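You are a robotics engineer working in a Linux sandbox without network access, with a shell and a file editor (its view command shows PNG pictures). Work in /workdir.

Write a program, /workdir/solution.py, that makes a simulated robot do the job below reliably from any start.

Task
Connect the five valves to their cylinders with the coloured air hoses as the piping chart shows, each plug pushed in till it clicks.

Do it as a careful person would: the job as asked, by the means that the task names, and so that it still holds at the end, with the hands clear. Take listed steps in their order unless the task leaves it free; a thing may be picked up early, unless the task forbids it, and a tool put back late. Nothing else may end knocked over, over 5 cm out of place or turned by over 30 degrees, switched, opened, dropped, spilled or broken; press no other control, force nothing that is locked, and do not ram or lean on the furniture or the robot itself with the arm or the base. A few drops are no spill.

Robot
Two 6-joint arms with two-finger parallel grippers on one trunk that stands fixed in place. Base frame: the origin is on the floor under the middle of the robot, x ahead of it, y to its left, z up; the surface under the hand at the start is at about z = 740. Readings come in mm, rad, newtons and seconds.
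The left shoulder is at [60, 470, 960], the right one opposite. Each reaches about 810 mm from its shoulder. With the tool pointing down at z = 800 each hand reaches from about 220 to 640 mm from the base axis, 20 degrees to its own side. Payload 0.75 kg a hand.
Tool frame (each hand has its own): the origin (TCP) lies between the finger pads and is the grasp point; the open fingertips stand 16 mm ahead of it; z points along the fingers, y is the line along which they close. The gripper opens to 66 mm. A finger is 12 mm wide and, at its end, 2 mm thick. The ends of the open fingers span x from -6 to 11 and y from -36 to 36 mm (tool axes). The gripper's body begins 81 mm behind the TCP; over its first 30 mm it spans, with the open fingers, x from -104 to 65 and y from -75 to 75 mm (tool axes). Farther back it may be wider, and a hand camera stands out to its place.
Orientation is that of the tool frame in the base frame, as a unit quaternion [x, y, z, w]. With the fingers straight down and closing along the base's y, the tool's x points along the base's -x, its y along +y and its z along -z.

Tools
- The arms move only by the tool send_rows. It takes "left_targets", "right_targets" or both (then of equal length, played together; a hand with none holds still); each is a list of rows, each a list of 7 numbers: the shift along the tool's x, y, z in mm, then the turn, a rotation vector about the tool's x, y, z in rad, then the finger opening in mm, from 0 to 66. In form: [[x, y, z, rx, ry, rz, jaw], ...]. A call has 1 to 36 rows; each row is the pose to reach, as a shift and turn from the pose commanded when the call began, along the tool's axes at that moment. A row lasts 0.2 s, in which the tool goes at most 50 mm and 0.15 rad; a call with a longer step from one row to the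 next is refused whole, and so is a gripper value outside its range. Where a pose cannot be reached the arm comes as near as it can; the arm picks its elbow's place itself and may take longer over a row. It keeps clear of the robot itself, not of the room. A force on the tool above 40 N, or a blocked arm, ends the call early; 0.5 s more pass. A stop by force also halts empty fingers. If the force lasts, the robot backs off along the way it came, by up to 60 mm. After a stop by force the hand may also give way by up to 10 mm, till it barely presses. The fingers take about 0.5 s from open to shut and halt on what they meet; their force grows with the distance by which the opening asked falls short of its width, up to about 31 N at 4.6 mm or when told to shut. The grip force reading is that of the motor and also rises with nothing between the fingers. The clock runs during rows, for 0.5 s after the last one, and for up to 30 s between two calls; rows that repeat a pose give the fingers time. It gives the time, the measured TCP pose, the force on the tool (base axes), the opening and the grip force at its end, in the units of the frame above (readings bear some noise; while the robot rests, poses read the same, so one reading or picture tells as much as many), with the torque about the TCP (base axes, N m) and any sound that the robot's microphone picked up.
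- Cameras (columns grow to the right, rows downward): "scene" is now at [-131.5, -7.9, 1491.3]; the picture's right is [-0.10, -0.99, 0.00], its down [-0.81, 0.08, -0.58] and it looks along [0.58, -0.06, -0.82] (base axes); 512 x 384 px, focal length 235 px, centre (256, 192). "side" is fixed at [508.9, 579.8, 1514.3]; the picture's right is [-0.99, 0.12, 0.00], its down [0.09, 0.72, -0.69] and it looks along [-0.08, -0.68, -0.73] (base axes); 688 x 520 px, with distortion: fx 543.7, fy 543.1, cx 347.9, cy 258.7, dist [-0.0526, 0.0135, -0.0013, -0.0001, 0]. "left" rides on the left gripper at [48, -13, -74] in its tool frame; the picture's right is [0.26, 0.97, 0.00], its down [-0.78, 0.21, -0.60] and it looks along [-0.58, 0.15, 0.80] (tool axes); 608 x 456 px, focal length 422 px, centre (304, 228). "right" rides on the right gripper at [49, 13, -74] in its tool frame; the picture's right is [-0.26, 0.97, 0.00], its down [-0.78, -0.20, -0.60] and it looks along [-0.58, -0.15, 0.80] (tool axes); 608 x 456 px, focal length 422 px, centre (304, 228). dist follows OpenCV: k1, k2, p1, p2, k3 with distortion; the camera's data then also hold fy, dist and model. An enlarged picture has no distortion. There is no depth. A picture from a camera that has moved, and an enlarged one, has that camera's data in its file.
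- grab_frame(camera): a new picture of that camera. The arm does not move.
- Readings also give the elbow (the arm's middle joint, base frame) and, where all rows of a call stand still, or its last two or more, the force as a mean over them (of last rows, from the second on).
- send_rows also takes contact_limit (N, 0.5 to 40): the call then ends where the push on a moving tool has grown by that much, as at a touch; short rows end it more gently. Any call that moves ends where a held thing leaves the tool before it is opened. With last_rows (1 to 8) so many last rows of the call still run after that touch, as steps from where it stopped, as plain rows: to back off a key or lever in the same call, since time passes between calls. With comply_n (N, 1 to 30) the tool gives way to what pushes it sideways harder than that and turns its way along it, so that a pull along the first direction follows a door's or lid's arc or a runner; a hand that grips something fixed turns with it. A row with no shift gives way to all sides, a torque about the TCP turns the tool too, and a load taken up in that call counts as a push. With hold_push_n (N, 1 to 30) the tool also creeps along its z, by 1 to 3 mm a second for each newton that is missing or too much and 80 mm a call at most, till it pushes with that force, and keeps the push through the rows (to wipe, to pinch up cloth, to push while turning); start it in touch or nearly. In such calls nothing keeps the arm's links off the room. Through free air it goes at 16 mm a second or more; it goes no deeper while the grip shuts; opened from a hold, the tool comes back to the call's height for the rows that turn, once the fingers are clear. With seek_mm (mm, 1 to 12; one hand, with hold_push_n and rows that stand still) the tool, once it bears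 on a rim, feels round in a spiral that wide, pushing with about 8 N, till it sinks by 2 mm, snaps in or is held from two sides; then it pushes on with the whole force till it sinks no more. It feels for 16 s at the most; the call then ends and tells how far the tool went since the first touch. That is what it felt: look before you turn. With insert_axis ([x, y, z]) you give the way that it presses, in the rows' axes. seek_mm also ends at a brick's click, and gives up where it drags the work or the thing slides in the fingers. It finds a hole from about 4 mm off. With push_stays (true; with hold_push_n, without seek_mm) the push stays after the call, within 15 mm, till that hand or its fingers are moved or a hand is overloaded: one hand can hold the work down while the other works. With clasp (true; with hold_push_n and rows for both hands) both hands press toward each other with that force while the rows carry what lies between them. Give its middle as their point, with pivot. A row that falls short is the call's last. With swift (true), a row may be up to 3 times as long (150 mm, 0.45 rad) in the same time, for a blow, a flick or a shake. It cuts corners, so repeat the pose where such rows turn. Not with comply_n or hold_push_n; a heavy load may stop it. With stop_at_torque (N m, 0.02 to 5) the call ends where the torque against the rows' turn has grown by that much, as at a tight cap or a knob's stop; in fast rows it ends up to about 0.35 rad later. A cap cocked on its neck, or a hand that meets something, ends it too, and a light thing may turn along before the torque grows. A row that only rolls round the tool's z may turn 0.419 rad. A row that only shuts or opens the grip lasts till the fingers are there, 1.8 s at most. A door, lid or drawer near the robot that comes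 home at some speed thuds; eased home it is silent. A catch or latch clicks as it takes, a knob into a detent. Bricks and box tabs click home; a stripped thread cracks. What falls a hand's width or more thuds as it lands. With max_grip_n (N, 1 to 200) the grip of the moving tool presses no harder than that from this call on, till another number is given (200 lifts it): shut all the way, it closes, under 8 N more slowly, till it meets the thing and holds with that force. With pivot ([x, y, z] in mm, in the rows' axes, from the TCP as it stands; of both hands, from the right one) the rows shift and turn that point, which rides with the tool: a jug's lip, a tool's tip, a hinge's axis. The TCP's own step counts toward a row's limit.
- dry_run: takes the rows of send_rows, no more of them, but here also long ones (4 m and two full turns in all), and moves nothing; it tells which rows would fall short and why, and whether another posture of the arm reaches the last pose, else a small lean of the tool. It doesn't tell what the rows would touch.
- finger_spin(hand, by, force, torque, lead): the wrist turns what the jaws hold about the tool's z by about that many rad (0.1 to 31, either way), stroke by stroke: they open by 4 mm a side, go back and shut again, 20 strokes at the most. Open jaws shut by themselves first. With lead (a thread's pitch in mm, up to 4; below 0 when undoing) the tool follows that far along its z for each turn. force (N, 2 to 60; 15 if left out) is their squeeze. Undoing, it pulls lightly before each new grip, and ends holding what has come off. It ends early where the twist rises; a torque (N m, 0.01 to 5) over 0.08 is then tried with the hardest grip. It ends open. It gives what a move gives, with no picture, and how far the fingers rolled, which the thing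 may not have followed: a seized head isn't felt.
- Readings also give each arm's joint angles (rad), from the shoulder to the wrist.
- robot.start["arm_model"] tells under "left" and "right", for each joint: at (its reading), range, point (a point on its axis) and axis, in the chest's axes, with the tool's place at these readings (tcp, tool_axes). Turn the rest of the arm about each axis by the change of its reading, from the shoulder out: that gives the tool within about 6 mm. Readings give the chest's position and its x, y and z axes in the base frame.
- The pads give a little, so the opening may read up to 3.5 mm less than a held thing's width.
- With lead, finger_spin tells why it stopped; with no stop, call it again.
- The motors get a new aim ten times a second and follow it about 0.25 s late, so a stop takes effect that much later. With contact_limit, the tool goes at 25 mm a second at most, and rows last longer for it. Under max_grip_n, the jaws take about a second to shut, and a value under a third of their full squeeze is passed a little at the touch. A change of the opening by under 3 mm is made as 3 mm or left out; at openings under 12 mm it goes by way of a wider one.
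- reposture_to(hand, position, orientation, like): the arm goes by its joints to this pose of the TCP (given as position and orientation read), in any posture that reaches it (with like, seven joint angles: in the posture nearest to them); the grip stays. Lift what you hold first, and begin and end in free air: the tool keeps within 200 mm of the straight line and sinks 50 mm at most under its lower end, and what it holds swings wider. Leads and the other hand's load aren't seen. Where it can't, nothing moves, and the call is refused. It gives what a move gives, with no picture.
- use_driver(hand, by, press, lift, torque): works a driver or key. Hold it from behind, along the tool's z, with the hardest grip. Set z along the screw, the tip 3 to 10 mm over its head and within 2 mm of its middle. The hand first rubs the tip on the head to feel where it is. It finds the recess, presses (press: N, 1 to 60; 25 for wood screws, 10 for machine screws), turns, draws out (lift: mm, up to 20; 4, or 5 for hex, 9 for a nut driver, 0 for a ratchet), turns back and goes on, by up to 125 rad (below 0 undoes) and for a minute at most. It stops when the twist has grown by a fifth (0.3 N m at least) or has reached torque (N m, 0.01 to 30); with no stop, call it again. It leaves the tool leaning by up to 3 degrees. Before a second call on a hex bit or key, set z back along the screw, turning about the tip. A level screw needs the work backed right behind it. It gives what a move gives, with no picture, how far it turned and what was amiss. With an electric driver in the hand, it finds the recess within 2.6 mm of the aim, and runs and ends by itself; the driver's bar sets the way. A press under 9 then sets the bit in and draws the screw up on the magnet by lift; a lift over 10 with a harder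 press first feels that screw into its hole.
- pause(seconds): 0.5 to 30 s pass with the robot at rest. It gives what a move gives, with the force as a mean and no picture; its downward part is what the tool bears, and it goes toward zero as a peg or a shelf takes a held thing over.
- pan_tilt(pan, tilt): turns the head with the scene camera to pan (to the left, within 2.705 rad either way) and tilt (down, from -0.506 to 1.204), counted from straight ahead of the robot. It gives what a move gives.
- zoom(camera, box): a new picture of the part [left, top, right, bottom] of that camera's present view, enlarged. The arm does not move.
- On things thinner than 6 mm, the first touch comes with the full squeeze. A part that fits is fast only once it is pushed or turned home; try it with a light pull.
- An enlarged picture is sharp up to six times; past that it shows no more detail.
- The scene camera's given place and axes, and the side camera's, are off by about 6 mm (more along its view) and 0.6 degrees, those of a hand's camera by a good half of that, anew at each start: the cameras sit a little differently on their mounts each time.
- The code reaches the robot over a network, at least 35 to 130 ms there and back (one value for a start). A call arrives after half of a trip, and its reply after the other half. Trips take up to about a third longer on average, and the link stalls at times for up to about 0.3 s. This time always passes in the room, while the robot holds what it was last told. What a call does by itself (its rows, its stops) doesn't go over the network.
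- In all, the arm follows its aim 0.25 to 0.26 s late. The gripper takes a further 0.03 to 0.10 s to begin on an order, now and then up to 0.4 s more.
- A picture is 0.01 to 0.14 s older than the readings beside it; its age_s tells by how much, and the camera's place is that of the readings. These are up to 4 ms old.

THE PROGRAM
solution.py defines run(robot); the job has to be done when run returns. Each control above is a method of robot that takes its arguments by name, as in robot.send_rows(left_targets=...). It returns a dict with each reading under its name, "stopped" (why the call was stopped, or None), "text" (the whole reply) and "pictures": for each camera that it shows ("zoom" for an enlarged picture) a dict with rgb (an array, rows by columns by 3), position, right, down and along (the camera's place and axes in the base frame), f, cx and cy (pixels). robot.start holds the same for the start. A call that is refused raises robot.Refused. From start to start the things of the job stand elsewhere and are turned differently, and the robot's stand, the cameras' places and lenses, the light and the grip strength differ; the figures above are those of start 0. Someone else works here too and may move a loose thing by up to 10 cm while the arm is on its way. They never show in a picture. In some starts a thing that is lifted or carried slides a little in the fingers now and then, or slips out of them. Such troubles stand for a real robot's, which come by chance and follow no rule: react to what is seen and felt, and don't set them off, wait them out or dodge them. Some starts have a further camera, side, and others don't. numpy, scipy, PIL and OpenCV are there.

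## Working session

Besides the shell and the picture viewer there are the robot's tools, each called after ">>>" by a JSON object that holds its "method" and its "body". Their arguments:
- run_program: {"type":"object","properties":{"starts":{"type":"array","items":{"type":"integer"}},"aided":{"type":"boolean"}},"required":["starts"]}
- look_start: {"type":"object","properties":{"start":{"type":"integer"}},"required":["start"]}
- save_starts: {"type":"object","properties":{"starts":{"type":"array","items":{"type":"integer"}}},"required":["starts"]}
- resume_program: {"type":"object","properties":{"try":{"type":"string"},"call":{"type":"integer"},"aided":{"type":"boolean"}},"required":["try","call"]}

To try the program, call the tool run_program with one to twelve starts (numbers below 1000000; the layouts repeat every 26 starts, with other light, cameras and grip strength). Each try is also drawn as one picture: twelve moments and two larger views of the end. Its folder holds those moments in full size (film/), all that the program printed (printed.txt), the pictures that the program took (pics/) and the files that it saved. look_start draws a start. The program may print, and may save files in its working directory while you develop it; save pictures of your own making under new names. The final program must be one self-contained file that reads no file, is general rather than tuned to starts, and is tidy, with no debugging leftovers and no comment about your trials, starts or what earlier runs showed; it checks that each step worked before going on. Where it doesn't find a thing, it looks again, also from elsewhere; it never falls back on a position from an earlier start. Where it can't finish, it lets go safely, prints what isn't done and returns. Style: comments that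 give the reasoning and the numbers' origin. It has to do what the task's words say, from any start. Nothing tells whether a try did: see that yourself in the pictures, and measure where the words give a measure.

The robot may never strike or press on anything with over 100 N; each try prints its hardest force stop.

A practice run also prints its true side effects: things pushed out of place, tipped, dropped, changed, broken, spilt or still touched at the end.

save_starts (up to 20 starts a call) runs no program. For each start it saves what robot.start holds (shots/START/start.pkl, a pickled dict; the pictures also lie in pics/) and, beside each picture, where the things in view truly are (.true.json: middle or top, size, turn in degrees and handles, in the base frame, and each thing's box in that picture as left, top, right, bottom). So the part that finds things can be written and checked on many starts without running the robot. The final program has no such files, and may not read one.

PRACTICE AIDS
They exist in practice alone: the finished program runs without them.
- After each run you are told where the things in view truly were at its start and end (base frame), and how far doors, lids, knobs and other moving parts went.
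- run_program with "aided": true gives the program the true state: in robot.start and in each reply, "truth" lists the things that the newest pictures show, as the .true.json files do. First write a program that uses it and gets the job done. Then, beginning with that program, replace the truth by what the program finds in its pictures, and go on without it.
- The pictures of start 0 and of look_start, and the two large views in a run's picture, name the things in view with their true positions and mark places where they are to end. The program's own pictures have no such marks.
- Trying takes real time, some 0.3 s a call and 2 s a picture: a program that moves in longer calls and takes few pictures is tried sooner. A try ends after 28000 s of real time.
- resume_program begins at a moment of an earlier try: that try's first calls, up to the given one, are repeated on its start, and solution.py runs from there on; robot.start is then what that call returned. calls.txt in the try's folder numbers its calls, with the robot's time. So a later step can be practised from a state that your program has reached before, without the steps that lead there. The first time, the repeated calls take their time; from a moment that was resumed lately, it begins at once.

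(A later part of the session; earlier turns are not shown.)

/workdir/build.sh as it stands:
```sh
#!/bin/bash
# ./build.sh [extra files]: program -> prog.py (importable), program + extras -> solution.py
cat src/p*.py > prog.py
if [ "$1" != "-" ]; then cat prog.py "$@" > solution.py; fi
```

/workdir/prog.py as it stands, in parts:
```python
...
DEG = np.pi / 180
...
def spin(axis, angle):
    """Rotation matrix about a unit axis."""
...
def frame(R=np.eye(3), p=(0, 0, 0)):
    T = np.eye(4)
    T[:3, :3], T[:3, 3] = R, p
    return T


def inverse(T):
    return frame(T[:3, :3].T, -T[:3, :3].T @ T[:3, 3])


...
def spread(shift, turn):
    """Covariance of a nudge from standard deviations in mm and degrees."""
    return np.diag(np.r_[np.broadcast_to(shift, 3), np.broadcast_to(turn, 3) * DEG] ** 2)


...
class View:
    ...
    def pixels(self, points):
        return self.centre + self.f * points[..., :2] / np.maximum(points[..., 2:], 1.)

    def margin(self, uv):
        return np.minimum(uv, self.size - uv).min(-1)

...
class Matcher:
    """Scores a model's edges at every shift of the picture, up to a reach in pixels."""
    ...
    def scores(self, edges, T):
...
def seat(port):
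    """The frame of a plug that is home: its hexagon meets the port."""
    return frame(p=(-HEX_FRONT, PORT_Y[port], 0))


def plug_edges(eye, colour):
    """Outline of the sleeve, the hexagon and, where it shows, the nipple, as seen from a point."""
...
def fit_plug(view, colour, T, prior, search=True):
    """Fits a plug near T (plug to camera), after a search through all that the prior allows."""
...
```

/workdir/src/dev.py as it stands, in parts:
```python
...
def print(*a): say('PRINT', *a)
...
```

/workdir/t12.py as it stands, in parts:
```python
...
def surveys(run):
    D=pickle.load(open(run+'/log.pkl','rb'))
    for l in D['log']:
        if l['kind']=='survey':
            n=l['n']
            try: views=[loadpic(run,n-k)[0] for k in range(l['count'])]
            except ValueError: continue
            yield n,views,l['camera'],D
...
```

```bash
cd /workdir && cat src/p1_geometry.py src/p2_vision.py
```

```text
import collections
import contextlib
import itertools

import cv2
import numpy as np
from scipy.optimize import least_squares
from scipy.sparse.csgraph import dijkstra
from scipy.spatial import KDTree
from scipy.spatial.distance import cdist
from scipy.spatial.transform import Rotation

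X, Y, Z = np.eye(3)
DEG = np.pi / 180


# ---------------------------------------------------------------- geometry

def unit(v):
    v = np.asarray(v, float)
    return v / (np.linalg.norm(v) + 1e-12)


def wrap(angle):
    return (angle + np.pi) % (2 * np.pi) - np.pi


def spin(axis, angle):
    """Rotation matrix about a unit axis."""
    x, y, z = axis
    c, s = np.cos(angle), np.sin(angle)
    k = 1 - c
    return np.array([[c + x * x * k, x * y * k - z * s, x * z * k + y * s],
                     [x * y * k + z * s, c + y * y * k, y * z * k - x * s],
                     [x * z * k - y * s, y * z * k + x * s, c + z * z * k]])


def nearest_rotation(M):
    u, _, v = np.linalg.svd(M)
    return u @ v


def angle_about(axis, u, v):
    """The turn about an axis that takes u toward v."""
    x, y, z = axis
    across = np.array([y * u[2] - z * u[1], z * u[0] - x * u[2], x * u[1] - y * u[0]])
    return np.arctan2(across @ v, u @ v - (axis @ u) * (axis @ v))


def frame(R=np.eye(3), p=(0, 0, 0)):
    T = np.eye(4)
    T[:3, :3], T[:3, 3] = R, p
    return T


def inverse(T):
    return frame(T[:3, :3].T, -T[:3, :3].T @ T[:3, 3])


def apply(T, points):
    return np.asarray(points, float) @ T[:3, :3].T + T[:3, 3]


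def nudge(x):
    """The frame for six numbers: a shift and a rotation vector."""
    return frame(spin(unit(x[3:6]), np.linalg.norm(x[3:6])), x[:3])


def numbers(T):
    """The reverse of nudge."""
    return np.r_[T[:3, 3], Rotation.from_matrix(T[:3, :3]).as_rotvec()]


def shifted(T, by):
    return frame(T[:3, :3], T[:3, 3] + by)


def between(A, B, share):
    """The pose part of the way from A to B: straight, and turning evenly."""
    return A @ nudge(share * numbers(inverse(A) @ B))


def bearing(way):
    return np.arctan2(way[1], way[0])


def heading(T):
    return bearing(T[:3, 0])


def spread(shift, turn):
    """Covariance of a nudge from standard deviations in mm and degrees."""
    return np.diag(np.r_[np.broadcast_to(shift, 3), np.broadcast_to(turn, 3) * DEG] ** 2)


class Arm:
    """Kinematics of one arm as its motors see it, in the base frame."""

    JOINTS = [0, 1, 3, 4, 5, 6]  # the readings hold a seventh angle that never moves

    def __init__(self, start, side):
        model = start['arm_model'][side]
        chest = frame(np.array(start['chest axes'], float).T, start['chest position'])
        pick = lambda name: np.array(model[name], float)[self.JOINTS]
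        self.at, self.range = pick('at'), pick('range')
        self.points = apply(chest, pick('point'))
        self.axes = np.array([unit(chest[:3, :3] @ a) for a in pick('axis')])
        self.tool = chest @ frame(nearest_rotation(np.array(model['tool_axes']).T), model['tcp'])
        self.wrist = apply(inverse(self.tool), self.points[4])

    def chain(self, q):
        """The tool's pose, and a point and the direction of each joint's axis."""
        R, t, points, axes = np.eye(3), np.zeros(3), [], []
        for axis, point, angle in zip(self.axes, self.points, q - self.at):
            points.append(R @ point + t)
            axes.append(R @ axis)
            turn = spin(axis, angle)
            t, R = t + R @ (point - turn @ point), R @ turn
        return frame(R, t) @ self.tool, np.array(points), np.array(axes)

    def pose(self, q):
        return self.chain(q)[0]

    def jacobian(self, q, at):
        """Shift of a point on the tool (rows 0-2) and turn (rows 3-5) per radian of each joint."""
        _, points, axes = self.chain(q)
        return np.vstack([np.cross(axes, at - points).T, axes.T])

    def load(self, q):
        """Gravity's torque on each joint in N m, for rough masses at elbow, wrist and gripper."""
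        T, points, axes = self.chain(q)
        weights = ((2, points[2], 7.), (3, points[4], 7.), (6, apply(T, [-10, 0, -120]), 8.))
        torque = np.zeros(6)
        for carriers, place, newtons in weights:
            torque[:carriers] += (np.cross(place - points, -newtons * Z) * axes).sum(1)[:carriers]
        return torque / 1000

    def angles(self, T):
        """Joint angles for a tool pose, elbow up and wrist bent down; None beyond the arm's length."""
        a, at = self.axes, self.at
        shoulder, elbow, wrist = self.points[[1, 2, 4]]
        goal = apply(T, self.wrist) - shoulder
        upper, fore = elbow - shoulder, wrist - elbow
        bend = (goal @ goal - upper @ upper - fore @ fore) / (2 * np.sqrt((upper @ upper) * (fore @ fore)))
        if abs(bend) > 1:
            return None
        d = np.zeros(6)
        d[0] = angle_about(a[0], wrist - shoulder, goal)
        bent = angle_about(a[2], upper, fore)
        d[2] = np.sign(bent) * np.arccos(bend) - bent
        R0, R2 = spin(a[0], d[0]), spin(a[2], d[2])
        d[1] = angle_about(a[1], upper + R2 @ fore, R0.T @ goal)
        rest = (R0 @ spin(a[1], d[1]) @ R2).T @ T[:3, :3] @ self.tool[:3, :3].T
        along = rest @ a[5]
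        tip, tipped = np.arccos(np.clip(a[3] @ along, -1, 1)), angle_about(a[4], a[3], a[5])
        d[4] = max(wrap(at[4] + k * tip - tipped) for k in (1, -1)) - at[4]
        R4 = spin(a[4], d[4])
        d[3] = angle_about(a[3], R4 @ a[5], along)
        d[5] = angle_about(a[5], a[4], (spin(a[3], d[3]) @ R4).T @ rest @ a[4])
        return wrap(at + d)

    def room(self, q):
        """Radians to the nearest joint limit, or to the straight wrist at which the arm sticks."""
        if q is None:
            return -1.
        return min((q - self.range[:, 0]).min(), (self.range[:, 1] - q).min(), q[4] - .2)


# ---------------------------------------------------------------- fitting edge models to pictures

# Weights of red, green and blue that rise across an edge; ANY takes a change of any kind.
BRIGHT = np.ones(3) / 3
BRASS = np.array([.5, .5, -1])
PAPER = np.array([2.3, .3, -1.6])  # warm white on bluish grey
GREENISH = np.array([-1., 2, -1])
ANY = np.zeros(3)


def sample(image, uv):
    """Values at pixel coordinates in which the first pixel spans 0 to 1."""
    grid = (np.asarray(uv, np.float32) - .5).reshape(-1, uv.shape[-2] if uv.ndim > 2 else 1, 2)
    values = cv2.remap(image, grid[..., 0], grid[..., 1], cv2.INTER_LINEAR, borderMode=cv2.BORDER_REPLICATE)
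    return values.reshape(uv.shape[:-1] + image.shape[2:])


class View:
    """A picture with its lens, and a mask of what the robot's own parts hide."""

    def __init__(self, picture):
        self.rgb = cv2.GaussianBlur(np.asarray(picture['rgb'], np.float32)[..., :3], (0, 0), .7)
        self.f = float(picture['f'])
        self.centre = np.array([picture['cx'], picture['cy']], float)
        self.size = np.array(self.rgb.shape[1::-1])
        axes = np.array([picture['right'], picture['down'], picture['along']], float).T
        self.pose = frame(nearest_rotation(axes), picture['position'])
        self.hidden = np.zeros(self.rgb.shape[:2], np.uint8)

    def pixels(self, points):
        return self.centre + self.f * points[..., :2] / np.maximum(points[..., 2:], 1.)

    def margin(self, uv):
        return np.minimum(uv, self.size - uv).min(-1)

    def outline(self, points, image, value, grow=0):
        """Paints the convex hull of points (camera frame), grown by some pixels."""
        hull = cv2.convexHull(np.clip(16 * (self.pixels(points) - .5), -1e5, 1e5).astype(np.int32))
        cv2.fillConvexPoly(image, hull, value, shift=4)
        if grow:
            cv2.polylines(image, [hull], True, value, 2 * grow, shift=4)

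    def hide(self, points, grow):
        self.outline(points, self.hidden, 255, grow)


class Edges:
    """Points on the edges of a model.

    Each has a tangent, a side toward which the weighted colour rises, the model's accuracy
    there (mm) and the least step that counts (as a share of the brightness).
    """

    def __init__(self):
        self.rows = []

    def add(self, points, tangents, sides, weights, accuracy, least):
        n = len(points)
        self.rows.append(np.c_[points, np.broadcast_to(tangents, (n, 3)), np.broadcast_to(sides, (n, 3)),
                               np.tile([*weights, accuracy, least], (n, 1))])

    def line(self, a, b, side, *rest, pitch=2.5):
        a, b = np.array(a, float), np.array(b, float)
        n = max(2, int(np.linalg.norm(b - a) / pitch))
        self.add(a + np.outer((np.arange(n) + .5) / n, b - a), unit(b - a), side, *rest)

    def table(self):
        return np.vstack(self.rows)


POINT, TANGENT, SIDE, WEIGHTS = (np.s_[:, i:i + 3] for i in (0, 3, 6, 9))
ACCURACY, LEAST = np.s_[:, 12], np.s_[:, 13]


def project_edges(view, edges, T):
    """The edges in sight, with their pixels, their normals and the pixels per mm."""
    points = apply(T, edges[POINT])
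    uv = view.pixels(points)
    tangent, side = (view.pixels(points + .1 * edges[k] @ T[:3, :3].T) - uv for k in (TANGENT, SIDE))
    normal = tangent[:, ::-1] * [1, -1]
    normal *= (np.sign((normal * side).sum(1)) / (np.linalg.norm(normal, axis=1) + 1e-9))[:, None]
    seen = (points[:, 2] > 25) & (view.margin(uv) > 4) & (sample(view.hidden, uv) == 0)
    return edges[seen], uv[seen], normal[seen], view.f / points[seen, 2]


def rise(steps, weights):
    """The weighted size of colour steps."""
    if weights.ndim == 1:
        return steps @ weights if weights.any() else np.sqrt(np.einsum('...i,...i', steps, steps)) / 1.7
    return np.where(weights.any(-1), (steps * weights).sum(-1), np.linalg.norm(steps, axis=-1) / 1.7)


def find_edges(view, edges, uv, normal, reach):
    """How far along its normal each edge shows in the picture, and whether it shows at all."""
    half = int(np.ceil(2 * reach)) + 6
    t = np.arange(-half, half + 1) * .5
    line = uv[:, None] + t[:, None] * normal[:, None]
    profile = sum(sample(view.rgb, line + k * normal[:, None, ::-1] * [1, -1]) for k in (-1, 0, 1)) / 3
    mean = (profile[:, :-2] + profile[:, 1:-1] + profile[:, 2:]) / 3
    ahead, behind, t = mean[:, 4:], mean[:, :-4], t[3:-3]
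    # The peak is taken on the plain step: dividing by the brightness would drag it to the dark side.
    step = rise(ahead - behind, edges[WEIGHTS][:, None])
    strength = (step / ((ahead + behind).mean(-1) / 2 + 10) / edges[LEAST][:, None])[:, 1:-1]
    peak = (step[:, 1:-1] >= step[:, :-2]) & (step[:, 1:-1] > step[:, 2:]) & (strength > 1)
    score = peak * (np.minimum(strength, 4) * np.exp(-(t[1:-1] / (reach + .5)) ** 2) + 1e-4 * strength)
    k, rows = score.argmax(1) + 1, np.arange(len(edges))
    a, b, c = step[rows, k - 1], step[rows, k], step[rows, k + 1]
    return t[k] + .25 * (a - c) / np.minimum(a - 2 * b + c, -1e-6), score.max(1) > 0


class Fit:
    """Lays an edge model on pictures of one camera.

    `pose(x)` takes the model to the camera's frame, x has the covariance `prior` about zero,
    and `model(eye)` gives the edges as seen from a point. The search narrows through `reaches`
    (pixels). `info` is what the pictures alone tell about x, `share` the part of the edges met.
    """

    def __init__(self, views, model, pose, prior, reaches, x=None):
        self.x = np.zeros(len(prior)) if x is None else np.array(x, float)
        self.info, self.met = 0 * prior, np.zeros(0, bool)
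        self.firmness = np.linalg.inv(prior)
        probes = np.diag(np.sqrt(np.diag(prior)) * 1e-3)
        for reach in reaches:
            T = pose(self.x)
            edges, near = model(inverse(T)[:3, 3]), [pose(self.x + e) for e in probes]
            rows = [self.measure(view, edges, T, near, reach) for view in views]
            miss, found, noise, slopes = (np.concatenate(column) for column in zip(*rows))
            if len(miss) < 4:
                self.met = np.zeros(len(miss), bool)
                break
            self.solve(miss, found, noise, slopes / np.diag(probes), reach)
        self.pose = pose(self.x)
        self.cov = np.linalg.inv(self.info + self.firmness)
        self.count = int(self.met.sum())
        self.share = self.count / max(len(self.met), 1)

    @staticmethod
    def measure(view, edges, T, near, reach):
        edges, uv, normal, scale = project_edges(view, edges, T)
        if not len(edges):
            return np.zeros(0), np.zeros(0, bool), np.zeros(0), np.zeros((0, len(near)))
        miss, found = find_edges(view, edges, uv, normal, reach)
        slopes = [((view.pixels(apply(N, edges[POINT])) - uv) * normal).sum(1) for N in near]
        return miss, found, np.hypot(edges[ACCURACY] * scale, .25), np.array(slopes).T

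    def solve(self, miss, found, noise, J, reach):
        """Weighted least squares that trusts far misses less and less."""
        step = np.zeros(len(self.x))
        for slack in reach / np.array([2, 4, 8, 8]):
            doubt = ((J @ step - miss) / np.maximum(1.5 * noise, slack)) ** 2
            # Neighbouring points err together, so four of them count as one.
            weight = found / (1 + doubt) ** 2 / np.maximum(noise, slack / 2) ** 2 / 4
            self.info = J.T @ (weight[:, None] * J)
            step = np.linalg.solve(self.info + self.firmness, J.T @ (weight * miss) - self.firmness @ self.x)
        self.x = self.x + step
        self.met = found & (abs(J @ step - miss) < 2.5 * noise)


class Matcher:
    """Scores a model's edges at every shift of the picture, up to a reach in pixels."""

    def __init__(self, view, reach, stride=1):
        self.view, self.reach, self.stride, self.maps = view, reach, stride, {}
        smooth = cv2.GaussianBlur(view.rgb, (0, 0), .6 + stride / 2)
        scale = 4 * (view.hidden == 0) / (smooth.mean(-1) + 10)
        self.slopes = [g * np.float32(scale[..., None]) for g in np.gradient(smooth, axis=(1, 0))]
        steps = np.arange(-reach, reach + 1, stride)
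        self.shifts = np.stack(np.meshgrid(steps, steps), -1)

    def response(self, weights, least, direction):
        """How well each pixel shows an edge of one kind whose normal points in one of 24 directions."""
        key = weights, least, direction
        if key not in self.maps:
            (du, dv), c, s = self.slopes, float(np.cos(direction * np.pi / 12)), float(np.sin(direction * np.pi / 12))
            along, across = (rise(g, np.float32(weights)) for g in (c * du + s * dv, c * dv - s * du))
            # Strong edges count a little more, which centres the match on them.
            strength = np.maximum(along - 1.5 * abs(across), 0) / float(least)
            self.maps[key] = np.pad(strength / (strength + 1), self.reach)
        return self.maps[key]

    def scores(self, edges, T):
        edges, uv, normal, _ = project_edges(self.view, edges, T)
        total, span = np.zeros(self.shifts.shape[:2], np.float32), 2 * self.reach + 1
        directions = np.round(np.arctan2(normal[:, 1], normal[:, 0]) * 12 / np.pi).astype(int) % 24
        for (u, v), weights, least, direction in zip(uv.astype(int).tolist(), edges[WEIGHTS].tolist(),
                                                     edges[LEAST].tolist(), directions.tolist()):
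            response = self.response(tuple(weights), least, direction if any(weights) else direction % 12)
            total += response[v:v + span:self.stride, u:u + span:self.stride]
        return total / max(len(edges), 20)

    def best(self, edges, T):
        """The best score and its shift."""
        scores = self.scores(edges, T)
        return scores.max(), self.shifts.reshape(-1, 2)[scores.argmax()]
```

```bash
cd /workdir && cat src/p5_hand.py; sed -n 288,312p src/p7_job.py; cat t41.py t40.py; cat src/x6.py
```

```text
# ---------------------------------------------------------------- one arm with its camera

# The joints' springs (N m per rad, shoulder to wrist), from how far they yield to a known push.
STIFFNESS = np.array([69., 240, 240, 23, 100, 9])
# How far the true arm may lie from the motors' reading: joint zeros (degrees), sag of the two weak
# wrist joints (rad per N m), the rack's place as the head camera gave it, and the tool's seat.
DOUBT = np.r_[np.array([1, .5, .4, 3.5, 2, 2.5]) * DEG, .02, .015,
              8, 6, 3, np.array([.1, .1, .4]) * DEG, 1, 1, 1.5, np.full(3, .35 * DEG)]


class Setback(Exception):
    """A step did not work out; the job goes on from a new look at the bench."""


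class Link:
    """The robot's controls. A refusal becomes a Setback, and a click counts whichever call reports it."""

    def __init__(self, robot):
        self.robot, self.start, self.clicks = robot, robot.start, 0

    def __getattr__(self, control):
        def call(**arguments):
            try:
                reply = getattr(self.robot, control)(**arguments)
            except self.robot.Refused as refusal:
                raise Setback(str(refusal))
            self.clicks += any(sound in str(reply.get('heard')) for sound in ('snap', 'click'))
            return reply
        return call


def tool_turn(yaw, lean, roll=0.):
    """The tool pointing down, leant forward, rolled about that forward line and turned to a heading."""
    return spin(Z, yaw) @ spin(X, roll) @ spin(Y, -lean) @ np.diag([-1., 1, -1])


def twist(q):
    """How far the wrist turns the tool about its own axis. With a straight wrist the forearm's roll counts in full."""
    return q[5] + np.cos(q[4]) * q[3]


def unwinds(*angles):
    """Whether the tool would have to turn the long way round between one set of angles and the next."""
    return abs(np.diff([twist(q) for q in angles])).max() > np.pi


class Hand:
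    """Moves one arm in the rack's frame, allowing for its slack, its sag and its false readings."""

    def __init__(self, robot, side):
        self.robot, self.side = robot, side
        self.sign = 1 if side == 'left' else -1
        self.arm = Arm(robot.start, side)
        self.read(robot.start)
        self.aim, self.jaw = self.q.copy(), 66.
        self.rack = np.eye(4)
        self.mount = None  # tool to camera
        self.held, self.clarity = None, 0  # a held plug's pose in the tool's frame, and how well it showed
        self.errors, self.sightings = np.zeros(len(DOUBT)), []
        self.forget()

    def read(self, reply):
        self.reply = reply
        self.q = np.array(reply[self.side + '_joint angles'], float)[Arm.JOINTS]
        # The angles come rounded to a milliradian, which is 0.7 mm; the tool's place is read finer.
        at = self.arm.pose(self.q)[:3, 3]
        self.q[:3] += np.linalg.solve(self.arm.jacobian(self.q, at)[:3, :3], reply[self.side + '_position'] - at)
        self.gap, self.force = reply[self.side + '_finger_gap'], reply[self.side + '_wrist_force']

    # ---- where the tool truly is

    def modelled(self, q, errors, load):
        true = q + errors[:6] + np.r_[0, 0, 0, errors[6:8], 0] * load
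        return inverse(self.rack @ nudge(errors[8:14])) @ self.arm.pose(true) @ nudge(errors[14:])

    def pose(self, q=None):
        q = self.q if q is None else q
        return inverse(self.fix) @ self.modelled(q, self.errors, self.arm.load(q))

    def angles(self, T):
        """The readings at which the tool has a pose; None out of reach."""
        e = self.errors
        q = self.arm.angles(self.rack @ nudge(e[8:14]) @ self.fix @ T @ inverse(nudge(e[14:])))
        return None if q is None else q - e[:6] - np.r_[0, 0, 0, e[6:8], 0] * self.arm.load(q - e[:6])

    def room(self, T):
        return self.arm.room(self.angles(T))

    def forget(self):
        """Drops the correction that held near the last place sighted."""
        self.fix, self.fix_cov, self.sighted_at = np.eye(4), spread(2.5, .6), None

    # ---- looking

    def look(self):
        return grab(self.robot, self.side)

    def hide_fingers(self, view, sides=(-1, 1), grow=4):
        for side in sides:
            view.hide(apply(self.mount, finger_hull(self.gap, side)), grow)

    def to_camera(self):
        return self.mount @ inverse(self.pose())

    def find_mount(self, views):
        """Places the camera on the gripper by the open fingers' outline; it is 2 to 4 mm off as given."""
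        read = frame(Rotation.from_quat(self.reply[self.side + '_orientation']).as_matrix(),
                     self.reply[self.side + '_position'])
        given, edges = inverse(views[-1].pose) @ read, finger_edges(self.gap)
        matchers, fits = [Matcher(view, 44, 2) for view in views], []
        # At a wrong distance a rib of one finger passes for its outline, so each distance is tried.
        for farther in range(-8, 17, 2):
            scores = sum(matcher.scores(edges, shifted(given, farther * Z)) for matcher in matchers)
            shift = matchers[0].shifts.reshape(-1, 2)[scores.argmax()] * 95 / views[0].f  # the tips are 95 mm away
            fits.append(Fit(views, lambda eye: edges, lambda x: nudge(x) @ given, spread([3, 3, 4], .35),
                            [12, 8, 5, 3, 2], np.r_[shift, farther, 0, 0, 0]))
        fit = max(fits, key=lambda fit: fit.share)
        self.mount = fit.pose
        return fit.share > .75

    def sight_rack(self, view, y, wide=0):
        """Corrects the pose by the rack round the place y; `wide` (pixels) first searches that far."""
        at, T, here = frame(p=y * Y), self.to_camera(), self.pose()
        if wide:
            matcher, edges = Matcher(view, wide, 2), rack_edges(inverse(T)[:3, 3])
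            rolled = [frame(spin(Z, roll)) @ T for roll in np.arange(-8, 9, 1.6) * DEG * wide / 80]
            (_, (du, dv)), T = max(((matcher.best(edges, T), T) for T in rolled), key=lambda match: match[0][0])
            T = nudge([0, 0, 0, -dv / view.f, du / view.f, 0]) @ T
            prior, reaches = spread(12, 3), [14, 10, 7, 5, 3, 2, 2]
        elif self.sighted_at is None:
            prior, reaches = self.fix_cov, [12, 8, 5, 3, 2, 2]
        else:
            # The readings hold to about a fiftieth of the way gone since.
            gone = np.linalg.norm(here[:3, 3] - self.sighted_at)
            prior, reaches = self.fix_cov + spread(.3 + gone / 50, .08 + gone / 300), [6, 4, 2, 2]
        fit = Fit([view], rack_edges, lambda x: T @ at @ nudge(x) @ inverse(at), prior, reaches)
        if fit.share < .6 or fit.count < 25:
            return None
        self.fix = self.modelled(self.q, self.errors, self.arm.load(self.q)) @ inverse(self.mount) @ fit.pose
        self.fix_cov, self.sighted_at = fit.cov, self.pose()[:3, 3]
        # The arm's model is good to about 0.7 mm and 0.15 degrees at best.
        weight = np.linalg.inv(np.linalg.cholesky(
            np.linalg.inv(fit.info + np.linalg.inv(spread(30, 10))) + spread(.7, .15)))
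        return self.q.copy(), self.arm.load(self.q), inverse(at) @ inverse(fit.pose) @ self.mount, at, weight

    def learn(self, sighting):
        """Fits the arm's errors to all the sightings of the rack so far."""
        self.sightings.append(sighting)

        def misses(u):
            return np.concatenate([u] + [weight @ numbers(seen @ inverse(self.modelled(q, u * DOUBT, load)) @ at)
                                         for q, load, seen, at, weight in self.sightings])

        self.errors = DOUBT * least_squares(misses, self.errors / DOUBT, loss='soft_l1', f_scale=2, max_nfev=8).x
        self.forget()

    # ---- moving

    def slack(self, q):
        """The aim's lead over each joint as it moves down and up: sag under load, and friction.

        The friction is taken at four fifths of its size, so that a reversal errs on the short side.
        """
        load = self.arm.load(q)
        sag = -np.array([0, 2.15, 1.8, 10, 5.8, 0]) * load
        friction = np.array([2, 4.8, 2.7, 3.3, 4.3, 3.5]) + np.array([0, 1, 1.5, 6, 0, 0]) * abs(load)
        return (sag - .8 * friction) / 1000, (sag + .8 * friction) / 1000

    def rest(self):
        """The aim that holds the arm where it is."""
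        return self.q + np.mean(self.slack(self.q), 0)

    def send(self, aims):
        """Sends the motors through joint aims; raises Setback if the robot stops short."""
        aims = list(aims) + [aims[-1]]
        for first in range(0, len(aims), 36):
            origin = inverse(self.arm.pose(self.aim))
            rows = [[*map(float, numbers(origin @ self.arm.pose(aim))), float(self.jaw)] for aim in aims[first:first + 36]]
            self.read(self.robot.send_rows(**{self.side + '_targets': rows}))
            self.aim = aims[first:first + 36][-1]
            if self.reply['stopped']:
                self.aim = self.rest()
                raise Setback(self.reply['stopped'])

    def follow(self, route, pace=1.):
        """Moves freely through joint angles, leading each joint by its slack in the way that it turns."""
        aims, q, lead = [], self.q, self.aim - self.q
        for goal in route:
            low, high = self.slack(goal)
            still = np.array([.3, .3, .3, 1.5, 1, 3]) / 1000  # turns that shift the tool by 0.2 mm or less
            lead = np.where(goal - q > still, high, np.where(goal - q < -still, low, np.clip(lead, low, high)))
            last = aims[-1] if aims else self.aim
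            step = numbers(inverse(self.arm.pose(last)) @ self.arm.pose(goal + lead))
            count = int(max(np.linalg.norm(step[:3]) / 40, np.linalg.norm(step[3:]) / .12,
                            abs(goal + lead - last).max() / .15) / pace) + 1
            aims += [last + (goal + lead - last) * (i + 1) / count for i in range(count)]
            q = goal
        self.send(aims)
        self.aim = self.q + np.clip(self.aim - self.q, *self.slack(self.q))

    def step_to(self, T, pace=.5):
        """A short move through free air."""
        q = self.angles(T)
        if self.arm.room(q) < -.02 or abs(q - self.q).max() > np.pi:
            raise Setback('out of reach')
        self.follow([q], pace)

    def glide(self, shift):
        """Shifts the aim without turning it.

        Small turns reach the motors in jumps of some 10 mrad, which throw the tool about by 2 mm;
        plain shifts that keep their direction are followed to 0.3 mm.
        """
        aim = self.arm.angles(shifted(self.arm.pose(self.aim), self.rack[:3, :3] @ shift))
        if self.arm.room(aim) < -.1:
            raise Setback('out of reach')
        self.send([aim])
        # The stiff joints would lag this far only under some 40 N. So the robot has cut the move short unasked.
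        if abs(self.aim - self.rest())[STIFFNESS > 80].max() > .05:
            self.aim = self.rest()
            raise Setback('the arm falls short')

    def dip(self, point, wary):
        """One step of sinking. Friction alone reads up to 6 N, and in touch the arm gives a millimetre for 4.5 N."""
        shift, load = point - self.pose()[:3, 3], self.force[2]
        if wary or load > 6.5:
            shift = np.r_[shift[:2] * (load < 12), max(shift[2], (load - 12) / 4.5)]
        self.glide(shift)

    def sink(self, point, heights):
        """Glides down to heights over a point; what it meets on the way, it bears on with about 12 N."""
        for height in heights:
            self.dip(point + height * Z, height < 2)
        for _ in range(6):  # where the shoulder has to reverse, its slack swallows up to 15 mm
            if self.force[2] < 9.5 and self.pose()[2, 3] - point[2] > height + 2.5:
                self.dip(point + height * Z, True)
        if self.force[2] > 6.5:  # fingertips that are pressed on the bench would jam as they close
            self.glide(self.force[2] / 4.5 * Z)

    def press(self, T, lead, force, at):
        """Aims at a pose, plus the slack `lead`, plus what the joints' springs need for a force at a point."""
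        q = self.angles(T)
        if q is None:
            raise Setback('out of reach')
        J = self.arm.jacobian(q, apply(self.arm.pose(q) @ inverse(T), at))
        yields = J[:3].T @ self.rack[:3, :3] / 1000 / STIFFNESS[:, None]  # rad per N along the rack's axes
        # The robot counts as blocked once its weak waist lags by 0.13 rad. A side force, which the bore
        # bears, keeps the waist under that.
        waist = yields[0] @ force
        force = force - (waist - np.clip(waist, -.11, .11)) / yields[0, 1] * Y
        aim = q + lead + yields @ force
        count = int(abs(aim - self.aim).max() / .04) + 2
        self.send([self.aim + (aim - self.aim) * (i + 1) / count for i in range(count)])

    def relax(self):
        """Takes off whatever force the aim holds."""
        self.send([self.aim + (self.rest() - self.aim) * share for share in (.34, .67, 1)])

    def set_jaw(self, opening):
        self.jaw = opening
        self.send([self.aim] * 2)

    def reposture(self, T):
        """Lets the robot find its own way to a pose of the base frame."""
        self.read(self.robot.reposture_to(hand=self.side, position=[float(v) for v in T[:3, 3]],
                                          orientation=Rotation.from_matrix(T[:3, :3]).as_quat().tolist()))
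        self.aim = self.arm.angles(T)
            if x == -1.5:
                lead, touch = hand.aim - hand.q, self.tip(hand, port)[1:]
        return lead, touch

    def push(self, hand, port, roll, lead, patience, most=MOST_PUSH):
        """Pushes along the port's axis, harder whenever the plug stalls, until it clicks.

        A tip that has not sunk in at `patience` newtons has missed the bore. The latch takes
        up to 3 mm short of the port's face, so one more push follows the click.
        """
        mouth, force, clicks = PORT_Y[port] * Y, 2., self.robot.clicks
        goal = self.tip(hand, port)
        for _ in range(21):
            before, clicked = self.tip(hand, port), self.robot.clicks > clicks
            # At its mouth the bore centres the tip, and from there the push keeps its line.
            goal = np.r_[before[0] + 1.2, (before if before[0] < 2.5 else goal)[1:]]
            hand.press(offering(hand.held, mouth + goal, roll), lead, (FIRM_PUSH if clicked else force) * X, mouth)
            depth = self.tip(hand, port)[0]
            if clicked:
                return
            if depth - before[0] < 1.2 and self.robot.clicks == clicks:
                if force >= most or (force >= patience and depth < 2):
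                    return
                force += 3

from t12 import *
import sys,glob
def depth(views,cam,p,colour):
    T=inverse(cam)@seat(p)
    v=max(views,key=lambda v:v.margin(v.pixels(T[None,:3,3])).min())
    fit=fit_plug(v,colour,T,spread([2.5,.4,.3],[40,.5,.5]))
    return fit.x[0],fit.share
for run in sys.argv[1:]:
    S=list(surveys(run))
    n,views,cam,D=S[-1]
    t=time.time()
    r=np.array([depth(views,cam,p,c) for p,c in enumerate(D['colours'])])
    print(run[5:],n,' '.join('%5.1f'%x for x in r[:,0]),'|',' '.join('%2d'%(x*100) for x in r[:,1]),'%.1fs'%(time.time()-t))
from t12 import *
import sys
rows=[]
for arg in sys.argv[1:]:
    run,k=arg.split(':');S=list(surveys('runs/'+run));n,views,cam,D=S[int(k)]
    T=inverse(cam); tiles=[]
    for p in (5,9,6,8):
        P=apply(T@seat(p),[[0,0,0]])
        v=max(views,key=lambda v:v.margin(v.pixels(P)).min())
        uv=v.pixels(P)[0];K=6
        M=np.array([[1/K,0,uv[0]-.5-15],[0,1/K,uv[1]-.5-20]])
        im=cv2.warpAffine(np.uint8(np.clip(255*(v.rgb[...,::-1]/255)**.6,0,255)),M,(30*K,48*K),flags=cv2.WARP_INVERSE_MAP|cv2.INTER_CUBIC)
        for x in (-22.5,2.2,9.2):
            q=(v.pixels(apply(T@seat(p),[[x,0,7.35 if x>0 else 0]]))[0]-uv+[15,20])*K
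            cv2.line(im,(0,int(q[1])),(30,int(q[1])),(0,0,255),1)
        tiles.append(im)
    rows.append(np.hstack(tiles))
rows+=[0*rows[0]]*(len(rows)%2)
cv2.imwrite('v/a.png',np.vstack([np.hstack(rows[i:i+2]) for i in range(0,len(rows),2)]))
# staged pulls: three plugs of each start are drawn back against their latch after the click
_thrust = Job.thrust
def thrust(job, hand, port, roll, lead, patience):
    clicks = job.robot.clicks
    depth = _thrust(job, hand, port, roll, lead, patience)
    seed = int(abs(hand.robot.start['left_position'][0]) * 10 + abs(hand.robot.start['right_position'][1]) * 10)
    if job.robot.clicks > clicks and (port + seed) % 10 in (0, 3, 7):
        mouth = PORT_Y[port] * Y; tip = job.tip(hand, port)
        with contextlib.suppress(Setback):
            hand.press(offering(hand.held, mouth + tip - 3 * X, roll), hand.rest() - hand.q, -10 * X, mouth)
            hand.relax()
        say('PRINT x: PULL %.0f' % (10 * (job.tip(hand, port) - tip)[0]))
    return depth
Job.thrust = thrust
```

```bash
cd /workdir && ./build.sh - && cat t12.py | head -40 && ls runs | grep -E "^03[5-7]" | tr '\n' ' '
```

```text
from t9 import *
def surveys(run):
    D=pickle.load(open(run+'/log.pkl','rb'))
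    for l in D['log']:
        if l['kind']=='survey':
            n=l['n']
            try: views=[loadpic(run,n-k)[0] for k in range(l['count'])]
            except ValueError: continue
            yield n,views,l['camera'],D
def show(S):
    im=(255*(S.image[...,::-1]/255)**.75).astype('uint8')
    px=lambda p:(int((p[1]-S.YS[0])/2),int((p[0]-S.XS[0])/2))
    for c,l in S.lines.items():
        if len(l): cv2.polylines(im,[np.array([px(p) for p in l])],False,(255,255,255),1);[cv2.circle(im,px(p),4,(255,0,255),1) for p in l[[0,-1]]]
    for c,l in S.plugs.items():
        for F in l: cv2.arrowedLine(im,px(F[:3,3]),px(apply(F,[50,0,0])),(0,255,255),1)
    return flip(im)
if __name__=='__main__':
    ims=[]
    for run in sys.argv[1:]:
        for n,views,cam,D in surveys(run):
            t=time.time();S=Survey(views,cam);ims.append(show(S))
            print(n,[len(l)*5 for l in S.lines.values()],np.array([int(S.shows_plug(p,c)) for p,c in enumerate(D['colours'])]),'%.1fs'%(time.time()-t))
    mont(ims,3,'v/a.png')
035_start135 035_start136 035_start137 035_start142 035_start148 035_start150 035_start152 035_start153 035_start161 035_start165 035_start187 035_start213 036_start156 036_start157 036_start158 036_start159 036_start160 036_start164 036_start166 036_start167 036_start169 036_start170 036_start171 036_start172 037_start135 037_start142 037_start148 037_start152 037_start158 037_start160 037_start161 037_start164 037_start166 037_start169 037_start171 037_start172 
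```

```bash
cd /workdir && cat > t43.py <<'EOF'
from t12 import *
import sys
def profile(views,cam,p,colour,xs):
    T=inverse(cam)@seat(p)
    v=max(views,key=lambda v:v.margin(v.pixels(T[None,:3,3])).min())
    m=Matcher(v,1); out=[]
    for x in xs:
        best=0
        for roll in np.arange(-30,30,10)*DEG:
            P=T@frame(spin(X,roll),x*X)
            e=plug_edges(inverse(P)[:3,3],colour)
            best=max(best,m.scores(e,P)[1].max())
        out.append(best)
    return np.array(out)
xs=np.arange(-10,3.1,1)
print(' '*22,' '.join('%3d'%x for x in xs))
for arg in sys.argv[1:]:
    run,k=(arg+':-1').split(':')[:2];n,views,cam,D=list(surveys('runs/'+run))[int(k)]
    for p in (5,9):
        print('%-16s %d    '%(arg,p),' '.join('%3d'%(100*s) for s in profile(views,cam,p,D['colours'][p],xs)))
EOF
python3 t43.py 037_start166 037_start169 036_start169 036_start156 036_start157 036_start158 035_start135 035_start136
```

```text
                       -10  -9  -8  -7  -6  -5  -4  -3  -2  -1   0   1   2   3
037_start166     5      53  55  56  52  47  42  38  36  35  36  37  35  36  37
037_start166     9      23  24  23  23  23  23  28  28  31  27  21  18  15  18
037_start169     5      47  45  47  47  48  48  51  56  59  60  57  54  51  51
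037_start169     9      21  20  19  20  23  28  34  35  33  27  22  19  15  15
036_start169     5      44  43  44  45  48  54  58  61  60  57  51  49  46  43
036_start169     9      30  26  27  28  35  43  49  51  43  33  24  17  14  14
036_start156     5      41  44  45  48  47  48  48  49  54  55  56  55  52  48
036_start156     9      27  27  26  25  25  25  25  28  30  28  26  22  19  18
036_start157     5      45  49  52  52  52  49  51  57  60  61  59  54  47  44
036_start157     9      24  28  29  27  27  25  28  31  34  33  29  28  24  28
036_start158     5      43  46  45  46  45  47  51  56  57  58  54  55  54  50
036_start158     9      26  29  28  30  25  27  30  37  39  37  32  27  23  26
035_start135     5      47  49  48  47  47  48  49  51  55  56  54  53  50  47
035_start135     9      28  30  29  31  30  35  39  37  32  29  24  18  19  19
035_start136     5      50  53  52  51  53  55  57  59  59  58  53  51  49  47
035_start136     9      25  27  26  26  24  24  27  28  31  33  26  24  21  26
```

```bash
cd /workdir && ls runs/035_start135 | grep -v "^d0" ; ls runs/035_start135/film | head -20; cat > t44.py <<'EOF'
from t12 import *
import sys
def depth(views,cam,p,colour):
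    T=inverse(cam)@seat(p)
    view=max(views,key=lambda v:v.margin(v.pixels(T[None,:3,3])).min())
    matcher = Matcher(view, 1)
    tries = [T @ frame(spin(X, roll), x * X) for x in range(-11, 4) for roll in np.arange(-30, 30, 15) * DEG]
    start = max(tries, key=lambda P: matcher.best(plug_edges(inverse(P)[:3, 3], colour), P)[0])
    fit=fit_plug(view, colour, start, spread([1, .4, .3], [10, .5, .5]), False)
    return (inverse(T) @ fit.pose)[0, 3],fit.share
for run in sys.argv[1:]:
    n,views,cam,D=list(surveys(run))[-1]
    t=time.time()
    r=np.array([depth(views,cam,p,c) for p,c in enumerate(D['colours'])])
    print(run[5:],' '.join('%5.1f'%x for x in r[:,0]-np.median(r[:,0])),'| %.1f |'%np.median(r[:,0]),' '.join('%2d'%(x*100) for x in r[:,1]),'%.1fs'%(time.time()-t))
EOF
python3 t44.py runs/035_* runs/036_* runs/037_*
```

```text
calls.txt
dev.txt
film
film.png
log.pkl
pics
printed.txt
solution.py
00_0s.png
01_41s.png
02_87s.png
03_135s.png
04_200s.png
05_292s.png
06_468s.png
07_647s.png
08_843s.png
09_988s.png
10_1153s.png
11_1281s.png
035_start135  -0.2  -0.2  -0.2   0.6  -0.2   0.4  -0.2   0.5   3.6   0.2 | -0.4 | 69 80 67 72 75 73 70 84 60 48 2.3s
035_start136  -0.4  -0.0   0.0   0.6  -0.1  -1.2   3.3   0.1  -0.1   4.4 | -0.6 | 73 68 71 76 74 73 48 75 70 37 2.6s
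035_start137  -0.4   0.0  -0.0   0.3  -0.5  -0.6   0.1  -1.2   3.6   3.4 | 0.1 | 82 64 84 80 72 80 60 64 64 43 2.6s
035_start142  -0.3   0.3  -0.4   0.6   0.9  -0.1  -0.2  -0.7   0.5   0.1 | -0.4 | 72 73 79 70 64 63 72 73 79 54 2.5s
035_start148  -0.2  -0.6   0.2   1.4  -0.9  -0.4   0.4   0.4   3.1  -2.7 | 0.1 | 82 78 73 61 79 72 65 71 62 71 2.3s
035_start150   0.4  -1.2   0.6  -0.2  -0.1  -0.3  -0.8   4.4   0.1   0.6 | -1.0 | 78 46 82 65 74 75 67 53 78 69 3.0s
035_start152   0.4  -0.4   0.1   0.2   3.6  -0.5   1.2  -0.4  -1.1  -0.1 | -0.5 | 71 67 84 80 52 74 45 73 65 60 3.0s
035_start153   0.3  -0.2   0.2   0.0  -0.3  -1.1  -0.6   0.1   1.6  -0.0 | -0.5 | 71 70 74 70 80 80 62 77 61 65 2.9s
035_start161  -0.3   0.1   0.7  -0.1   0.5  -0.6   0.6  -4.5   0.7  -1.7 | -0.4 | 80 76 69 76 70 76 53 41 79 55 3.0s
035_start165   0.5  -0.1   0.1   0.2  -6.7   0.6  -0.6  -1.2  -0.5   0.6 | -0.5 | 70 64 78 83 50 73 53 64 68 43 2.5s
035_start187   0.0   0.0   1.4  -0.9  -0.7  -0.0   0.8  -5.8   4.4  -0.6 | -0.6 | 75 77 64 77 68 72 60 52 54 57 2.8s
035_start213   4.3   0.1   0.2  -5.1  -0.3  -0.8   3.3  -0.1   4.1  -1.0 | -0.3 | 55 71 72 39 73 73 33 70 60 40 2.4s
036_start156   0.0  -0.7  -0.2  -0.5   0.5   0.8   0.4   0.7  -0.0  -9.0 | -0.4 | 74 76 70 71 59 73 60 78 78 34 2.9s
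036_start157  -0.6   0.4  -0.0   0.2   0.3   0.0  -1.8   0.4  -0.2  -0.1 | -0.2 | 70 68 82 82 72 74 54 78 84 67 3.1s
036_start158   0.2   0.5  -0.4   0.3  -0.1  -0.5   0.5  -1.3  -2.0   0.1 | -0.4 | 73 64 76 75 77 72 57 62 64 67 2.9s
036_start159  -2.4  -1.1  -0.2   3.8   0.1  -0.8   0.1   3.7   0.2  -0.1 | -0.2 | 44 65 75 44 76 73 55 69 74 62 2.9s
036_start160   3.7  -0.2   0.3  -2.7   0.1  -0.2   0.5  -0.1  -3.2   0.2 | -0.5 | 61 83 68 47 76 73 58 73 38 60 2.5s
036_start164  -0.0   0.1   0.0   0.8  -3.4  -2.0   0.0   4.2  -0.5  -2.5 | -0.6 | 72 70 77 63 37 45 55 61 81 37 2.9s
036_start166   0.2   0.8  -1.4  -0.3  -2.9  -0.3   0.8   0.2   0.5  -0.2 | -0.9 | 72 73 68 80 35 65 53 71 76 43 2.3s
036_start167   3.5  -0.1   0.0  -0.0   0.2  -1.0  -0.2   0.3   3.0  -0.6 | -0.3 | 56 67 88 72 77 79 59 78 61 57 2.1s
036_start169   0.2   0.1  -0.2   0.1  -0.1  -2.3  -0.4   0.6   0.7  -2.5 | -0.4 | 77 65 76 71 75 77 62 76 76 69 2.7s
036_start170  -0.2  -6.4   0.1   0.1  -3.4  -0.1   0.4   0.3   0.5  -2.5 | -0.4 | 78 43 60 78 38 68 70 74 76 46 2.7s
036_start171  -1.1   0.3  -0.5  -0.1  -0.6   0.1  -0.3   0.4   0.5   3.7 | -0.3 | 80 82 82 77 68 78 72 85 76 44 2.2s
036_start172   3.5  -0.3  -0.6   0.4  -0.4   0.2  -0.1   3.7  -0.6   0.1 | -0.1 | 50 76 75 71 79 73 62 57 77 61 1.9s
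037_start135   0.5  -0.5   0.0  -0.6  -0.0  -1.6  -0.2   4.0   3.5   0.3 | -0.4 | 72 77 64 71 72 69 75 66 57 56 1.6s
037_start142   0.3  -0.1  -0.1  -0.3  -0.1   0.2   0.0   0.7  -0.0   0.3 | -0.7 | 76 69 76 72 74 80 65 70 77 58 2.1s
037_start148  -1.0  -0.0   0.0   3.6   1.1  -0.1   1.5   3.8  -0.2  -0.1 | -0.1 | 81 87 80 21 62 67 63 36 86 67 2.4s
037_start152   0.0   0.1  -0.7   0.3  -0.0  -0.4  -0.0   4.3  -4.1   0.4 | -0.5 | 82 71 79 71 78 64 55 58 46 55 2.8s
037_start158  -0.6   0.0  -0.0   1.0  -0.1  -0.7   1.3   1.0   3.1  -3.0 | -0.4 | 83 72 82 67 64 75 57 78 53 48 2.8s
037_start160  -2.2   0.0  -0.2   0.7  -0.6  -0.0   0.6   0.1  -2.3   0.2 | -0.6 | 47 77 82 82 82 75 65 78 42 64 2.8s
037_start161  -1.3  -0.2   0.7   2.9  -0.7  -0.4   3.2   0.2  -1.4   0.2 | -0.4 | 53 77 58 55 70 72 37 73 68 52 2.0s
037_start164   0.0  -0.8   0.1   1.2  -0.4  -0.3   0.8  -0.0  -1.0   0.1 | -0.4 | 75 73 77 74 73 75 55 71 63 56 2.3s
037_start166   4.1  -0.3  -1.0  -3.5  -6.5  -8.5   0.6   0.6   4.1   0.3 | -0.4 | 55 72 55 38 43 79 50 79 69 51 2.6s
037_start169  -0.2  -0.1   0.2   1.3   0.1  -0.0   0.0  -0.1   0.8  -0.6 | -0.4 | 74 71 69 74 72 76 66 77 80 44 2.0s
037_start171  -0.1  -0.6   0.7   0.3  -0.0   0.0   0.2  -1.6  -1.5   4.0 | -0.5 | 76 73 79 73 65 78 73 46 80 46 2.5s
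037_start172  -0.4   3.8  -0.3   3.0  -0.1   0.6   0.1  -0.6   2.5  -1.5 | -0.4 | 75 55 77 52 78 75 63 69 55 45 2.3s
```

```bash
cd /workdir && cat > t44.py <<'EOF'
from t12 import *
import sys
def depth(views,cam,p,colour):
    T=inverse(cam)@seat(p)
    view=max(views,key=lambda v:v.margin(v.pixels(T[None,:3,3])).min())
    out=[]
    for x in (0,-3,-6,-9):
        fit=fit_plug(view, colour, T@frame(p=x*X), spread([2.5, .4, .3], [40, .5, .5]))
        out.append((fit.share,x+fit.x[0]))
    return out
for run in sys.argv[1:]:
    n,views,cam,D=list(surveys(run))[-1]
    R=[depth(views,cam,p,c) for p,c in enumerate(D['colours'])]
    r=np.array([max(o) for o in R]); m=np.median(r[:,1])
    print(run[5:],' '.join('%5.1f'%x for x in r[:,1]-m),'|',' '.join('%2d'%(x*100) for x in r[:,0]),'|',' '.join('%.0f:%d'%(x-m,s*100) for s,x in R[5]),'|',' '.join('%.0f:%d'%(x-m,s*100) for s,x in R[9]))
EOF
python3 t44.py runs/036_* > v/o1.txt & python3 t44.py runs/037_* > v/o2.txt; wait; cat v/o1.txt v/o2.txt
```

```text
036_start156   0.2  -0.3  -0.3  -0.3   0.3   0.3  -0.2   0.0  -0.0   0.6 | 80 74 70 78 70 74 51 76 80 51 | 0:74 0:73 -7:55 -7:55 | 1:51 0:51 -7:32 -9:35
036_start157   0.2   0.1   0.3  -0.1   0.1  -0.2  -0.9  -0.1  -0.2   0.4 | 69 75 80 80 76 74 61 78 85 70 | -0:73 -0:74 -7:53 -7:53 | 0:70 0:69 -7:37 -7:38
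036_start158   0.3   0.1  -0.0   0.0   0.0   0.1  -0.0  -1.6  -0.8  -0.0 | 83 75 79 76 75 73 63 62 73 70 | 0:73 -0:72 -2:53 -7:50 | 0:67 -0:70 -0:69 -7:44
036_start159  -0.7  -0.3   0.2  -0.2  -0.2   0.0   0.1   0.4  -0.0   0.4 | 76 74 74 74 79 80 55 82 76 61 | 0:77 0:80 -1:71 -8:51 | 0:61 0:61 -4:33 -8:37
036_start160  -0.1  -0.0  -0.0   0.1  -0.1  -0.0   0.0   0.1   0.3   0.3 | 81 84 80 75 75 75 56 73 85 61 | 0:75 -0:75 -0:75 -7:48 | 0:61 0:60 -7:41 -7:40
036_start164   0.1  -0.0   0.0   0.0   0.0   0.1  -0.4  -0.0  -0.3  -0.0 | 73 76 76 54 69 84 56 75 82 56 | 0:84 0:82 -7:50 -7:50 | 0:54 -0:56 -7:34 -7:34
036_start166   0.1   0.3  -1.7  -0.2  -0.0   0.2   0.1   0.0  -0.1  -0.3 | 74 74 68 80 73 80 53 74 77 58 | 0:80 0:77 -0:70 -7:52 | 0:56 0:57 -0:58 -8:27
036_start167  -0.1   0.2   0.0   0.0  -0.0   0.0   0.0  -0.1  -0.3  -0.3 | 79 79 88 84 77 84 62 79 78 59 | 0:84 0:79 -7:53 -7:55 | -0:58 -0:59 -1:48 -7:34
036_start169   0.4   0.4   0.0  -0.1  -0.0  -2.3  -0.3   0.6   0.3  -2.7 | 78 74 76 70 75 77 67 82 76 70 | -2:77 -2:77 -2:76 -10:52 | -2:69 -3:69 -3:70 -10:40
036_start170   0.1  -0.1  -0.2   0.0  -0.1   0.4  -0.0   0.1  -0.1   0.1 | 78 67 61 79 83 76 57 76 83 62 | 0:76 0:76 -7:61 -8:51 | 0:62 -2:47 -3:46 -8:35
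036_start171  -0.9   0.3  -0.7  -0.4  -0.3   0.2  -0.1   0.1   0.1   0.3 | 82 83 82 76 84 78 75 80 80 68 | 0:78 -0:75 -7:56 -7:57 | 0:65 0:68 -7:40 -7:36
036_start172   0.2  -0.0  -0.0   0.1  -0.2   0.2  -0.1   0.0  -0.1   0.3 | 78 78 88 71 79 73 63 82 79 70 | 0:73 0:73 -7:51 -7:51 | 0:70 0:70 -0:64 -7:43
037_start135   0.0  -0.4   0.1   0.0  -0.2  -0.4  -0.0   0.5  -0.3   0.2 | 72 85 64 74 72 75 78 82 83 57 | -0:75 -1:75 -2:65 -8:53 | 0:57 0:57 -0:56 -7:35
037_start142   0.1  -0.2  -0.4  -0.7   0.1   0.2  -0.5   0.0  -0.0   0.2 | 76 75 76 72 72 83 61 73 80 65 | 0:83 0:81 -7:51 -7:50 | 0:65 0:60 -4:44 -7:37
037_start148  -1.1   0.0  -0.1  -3.9   0.2  -0.0  -0.1   3.9   0.0   0.0 | 83 87 79 19 75 67 77 32 86 70 | -0:67 -0:67 -7:60 -7:57 | 0:70 -0:68 -7:46 -7:44
037_start152   0.3   0.3  -0.3   0.4   0.1  -0.2  -0.1   0.6  -0.1  -0.4 | 83 80 84 74 77 75 55 78 90 61 | -0:75 -0:75 -0:64 -8:51 | 0:58 -0:58 -0:61 -7:42
037_start158  -0.3   0.2   0.1  -0.6   0.3  -0.1  -0.8   0.7   0.2  -2.0 | 85 76 84 74 63 79 74 77 72 52 | 0:78 -0:79 -7:52 -7:51 | -1:50 -2:52 -3:51 -8:42
037_start160  -0.0   0.1  -0.2  -0.1  -0.5  -0.1   0.0   0.1   0.1   0.2 | 78 79 83 82 83 75 63 86 81 70 | -0:75 -0:75 -7:53 -7:47 | 0:70 0:70 -7:43 -7:45
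037_start161   0.1  -0.0  -1.0   0.2  -0.7   0.0  -0.0   0.3  -1.0   0.1 | 82 78 77 67 72 79 60 79 68 51 | 0:79 -0:79 -0:69 -7:48 | 0:51 0:45 -5:35 -7:37
037_start164   0.3  -0.8   0.1   0.3  -0.6  -0.1  -0.1   0.1  -0.3   0.1 | 77 82 87 71 73 76 57 72 80 55 | -0:75 -0:76 -7:53 -7:51 | 0:55 0:55 -4:35 -7:34
037_start166   0.1   0.0  -1.0   0.2  -0.3  -8.6  -0.1   0.0  -0.0   0.1 | 75 80 70 75 70 78 57 75 78 53 | 0:48 -8:74 -8:77 -9:78 | 0:53 -0:53 -7:28 -8:31
037_start169  -0.0   0.1  -0.1   0.2  -0.1  -0.7   0.0   0.2   0.2  -0.6 | 78 79 79 76 73 77 64 77 79 51 | -0:75 -0:76 -1:77 -7:50 | -0:48 -1:51 -3:45 -10:31
037_start171   0.1  -0.7   0.3   0.0  -0.1  -0.5   0.1  -0.0  -1.1   0.4 | 79 73 76 75 78 85 80 81 83 62 | -0:78 -0:79 -1:85 -7:57 | 1:60 0:62 -7:37 -6:38
037_start172  -0.5   0.1   0.2  -0.2  -0.2   0.3  -0.1  -0.3   0.1   0.4 | 77 79 84 82 79 76 64 77 79 61 | 0:76 0:75 -7:48 -7:48 | 0:61 0:61 -7:46 -7:42
```

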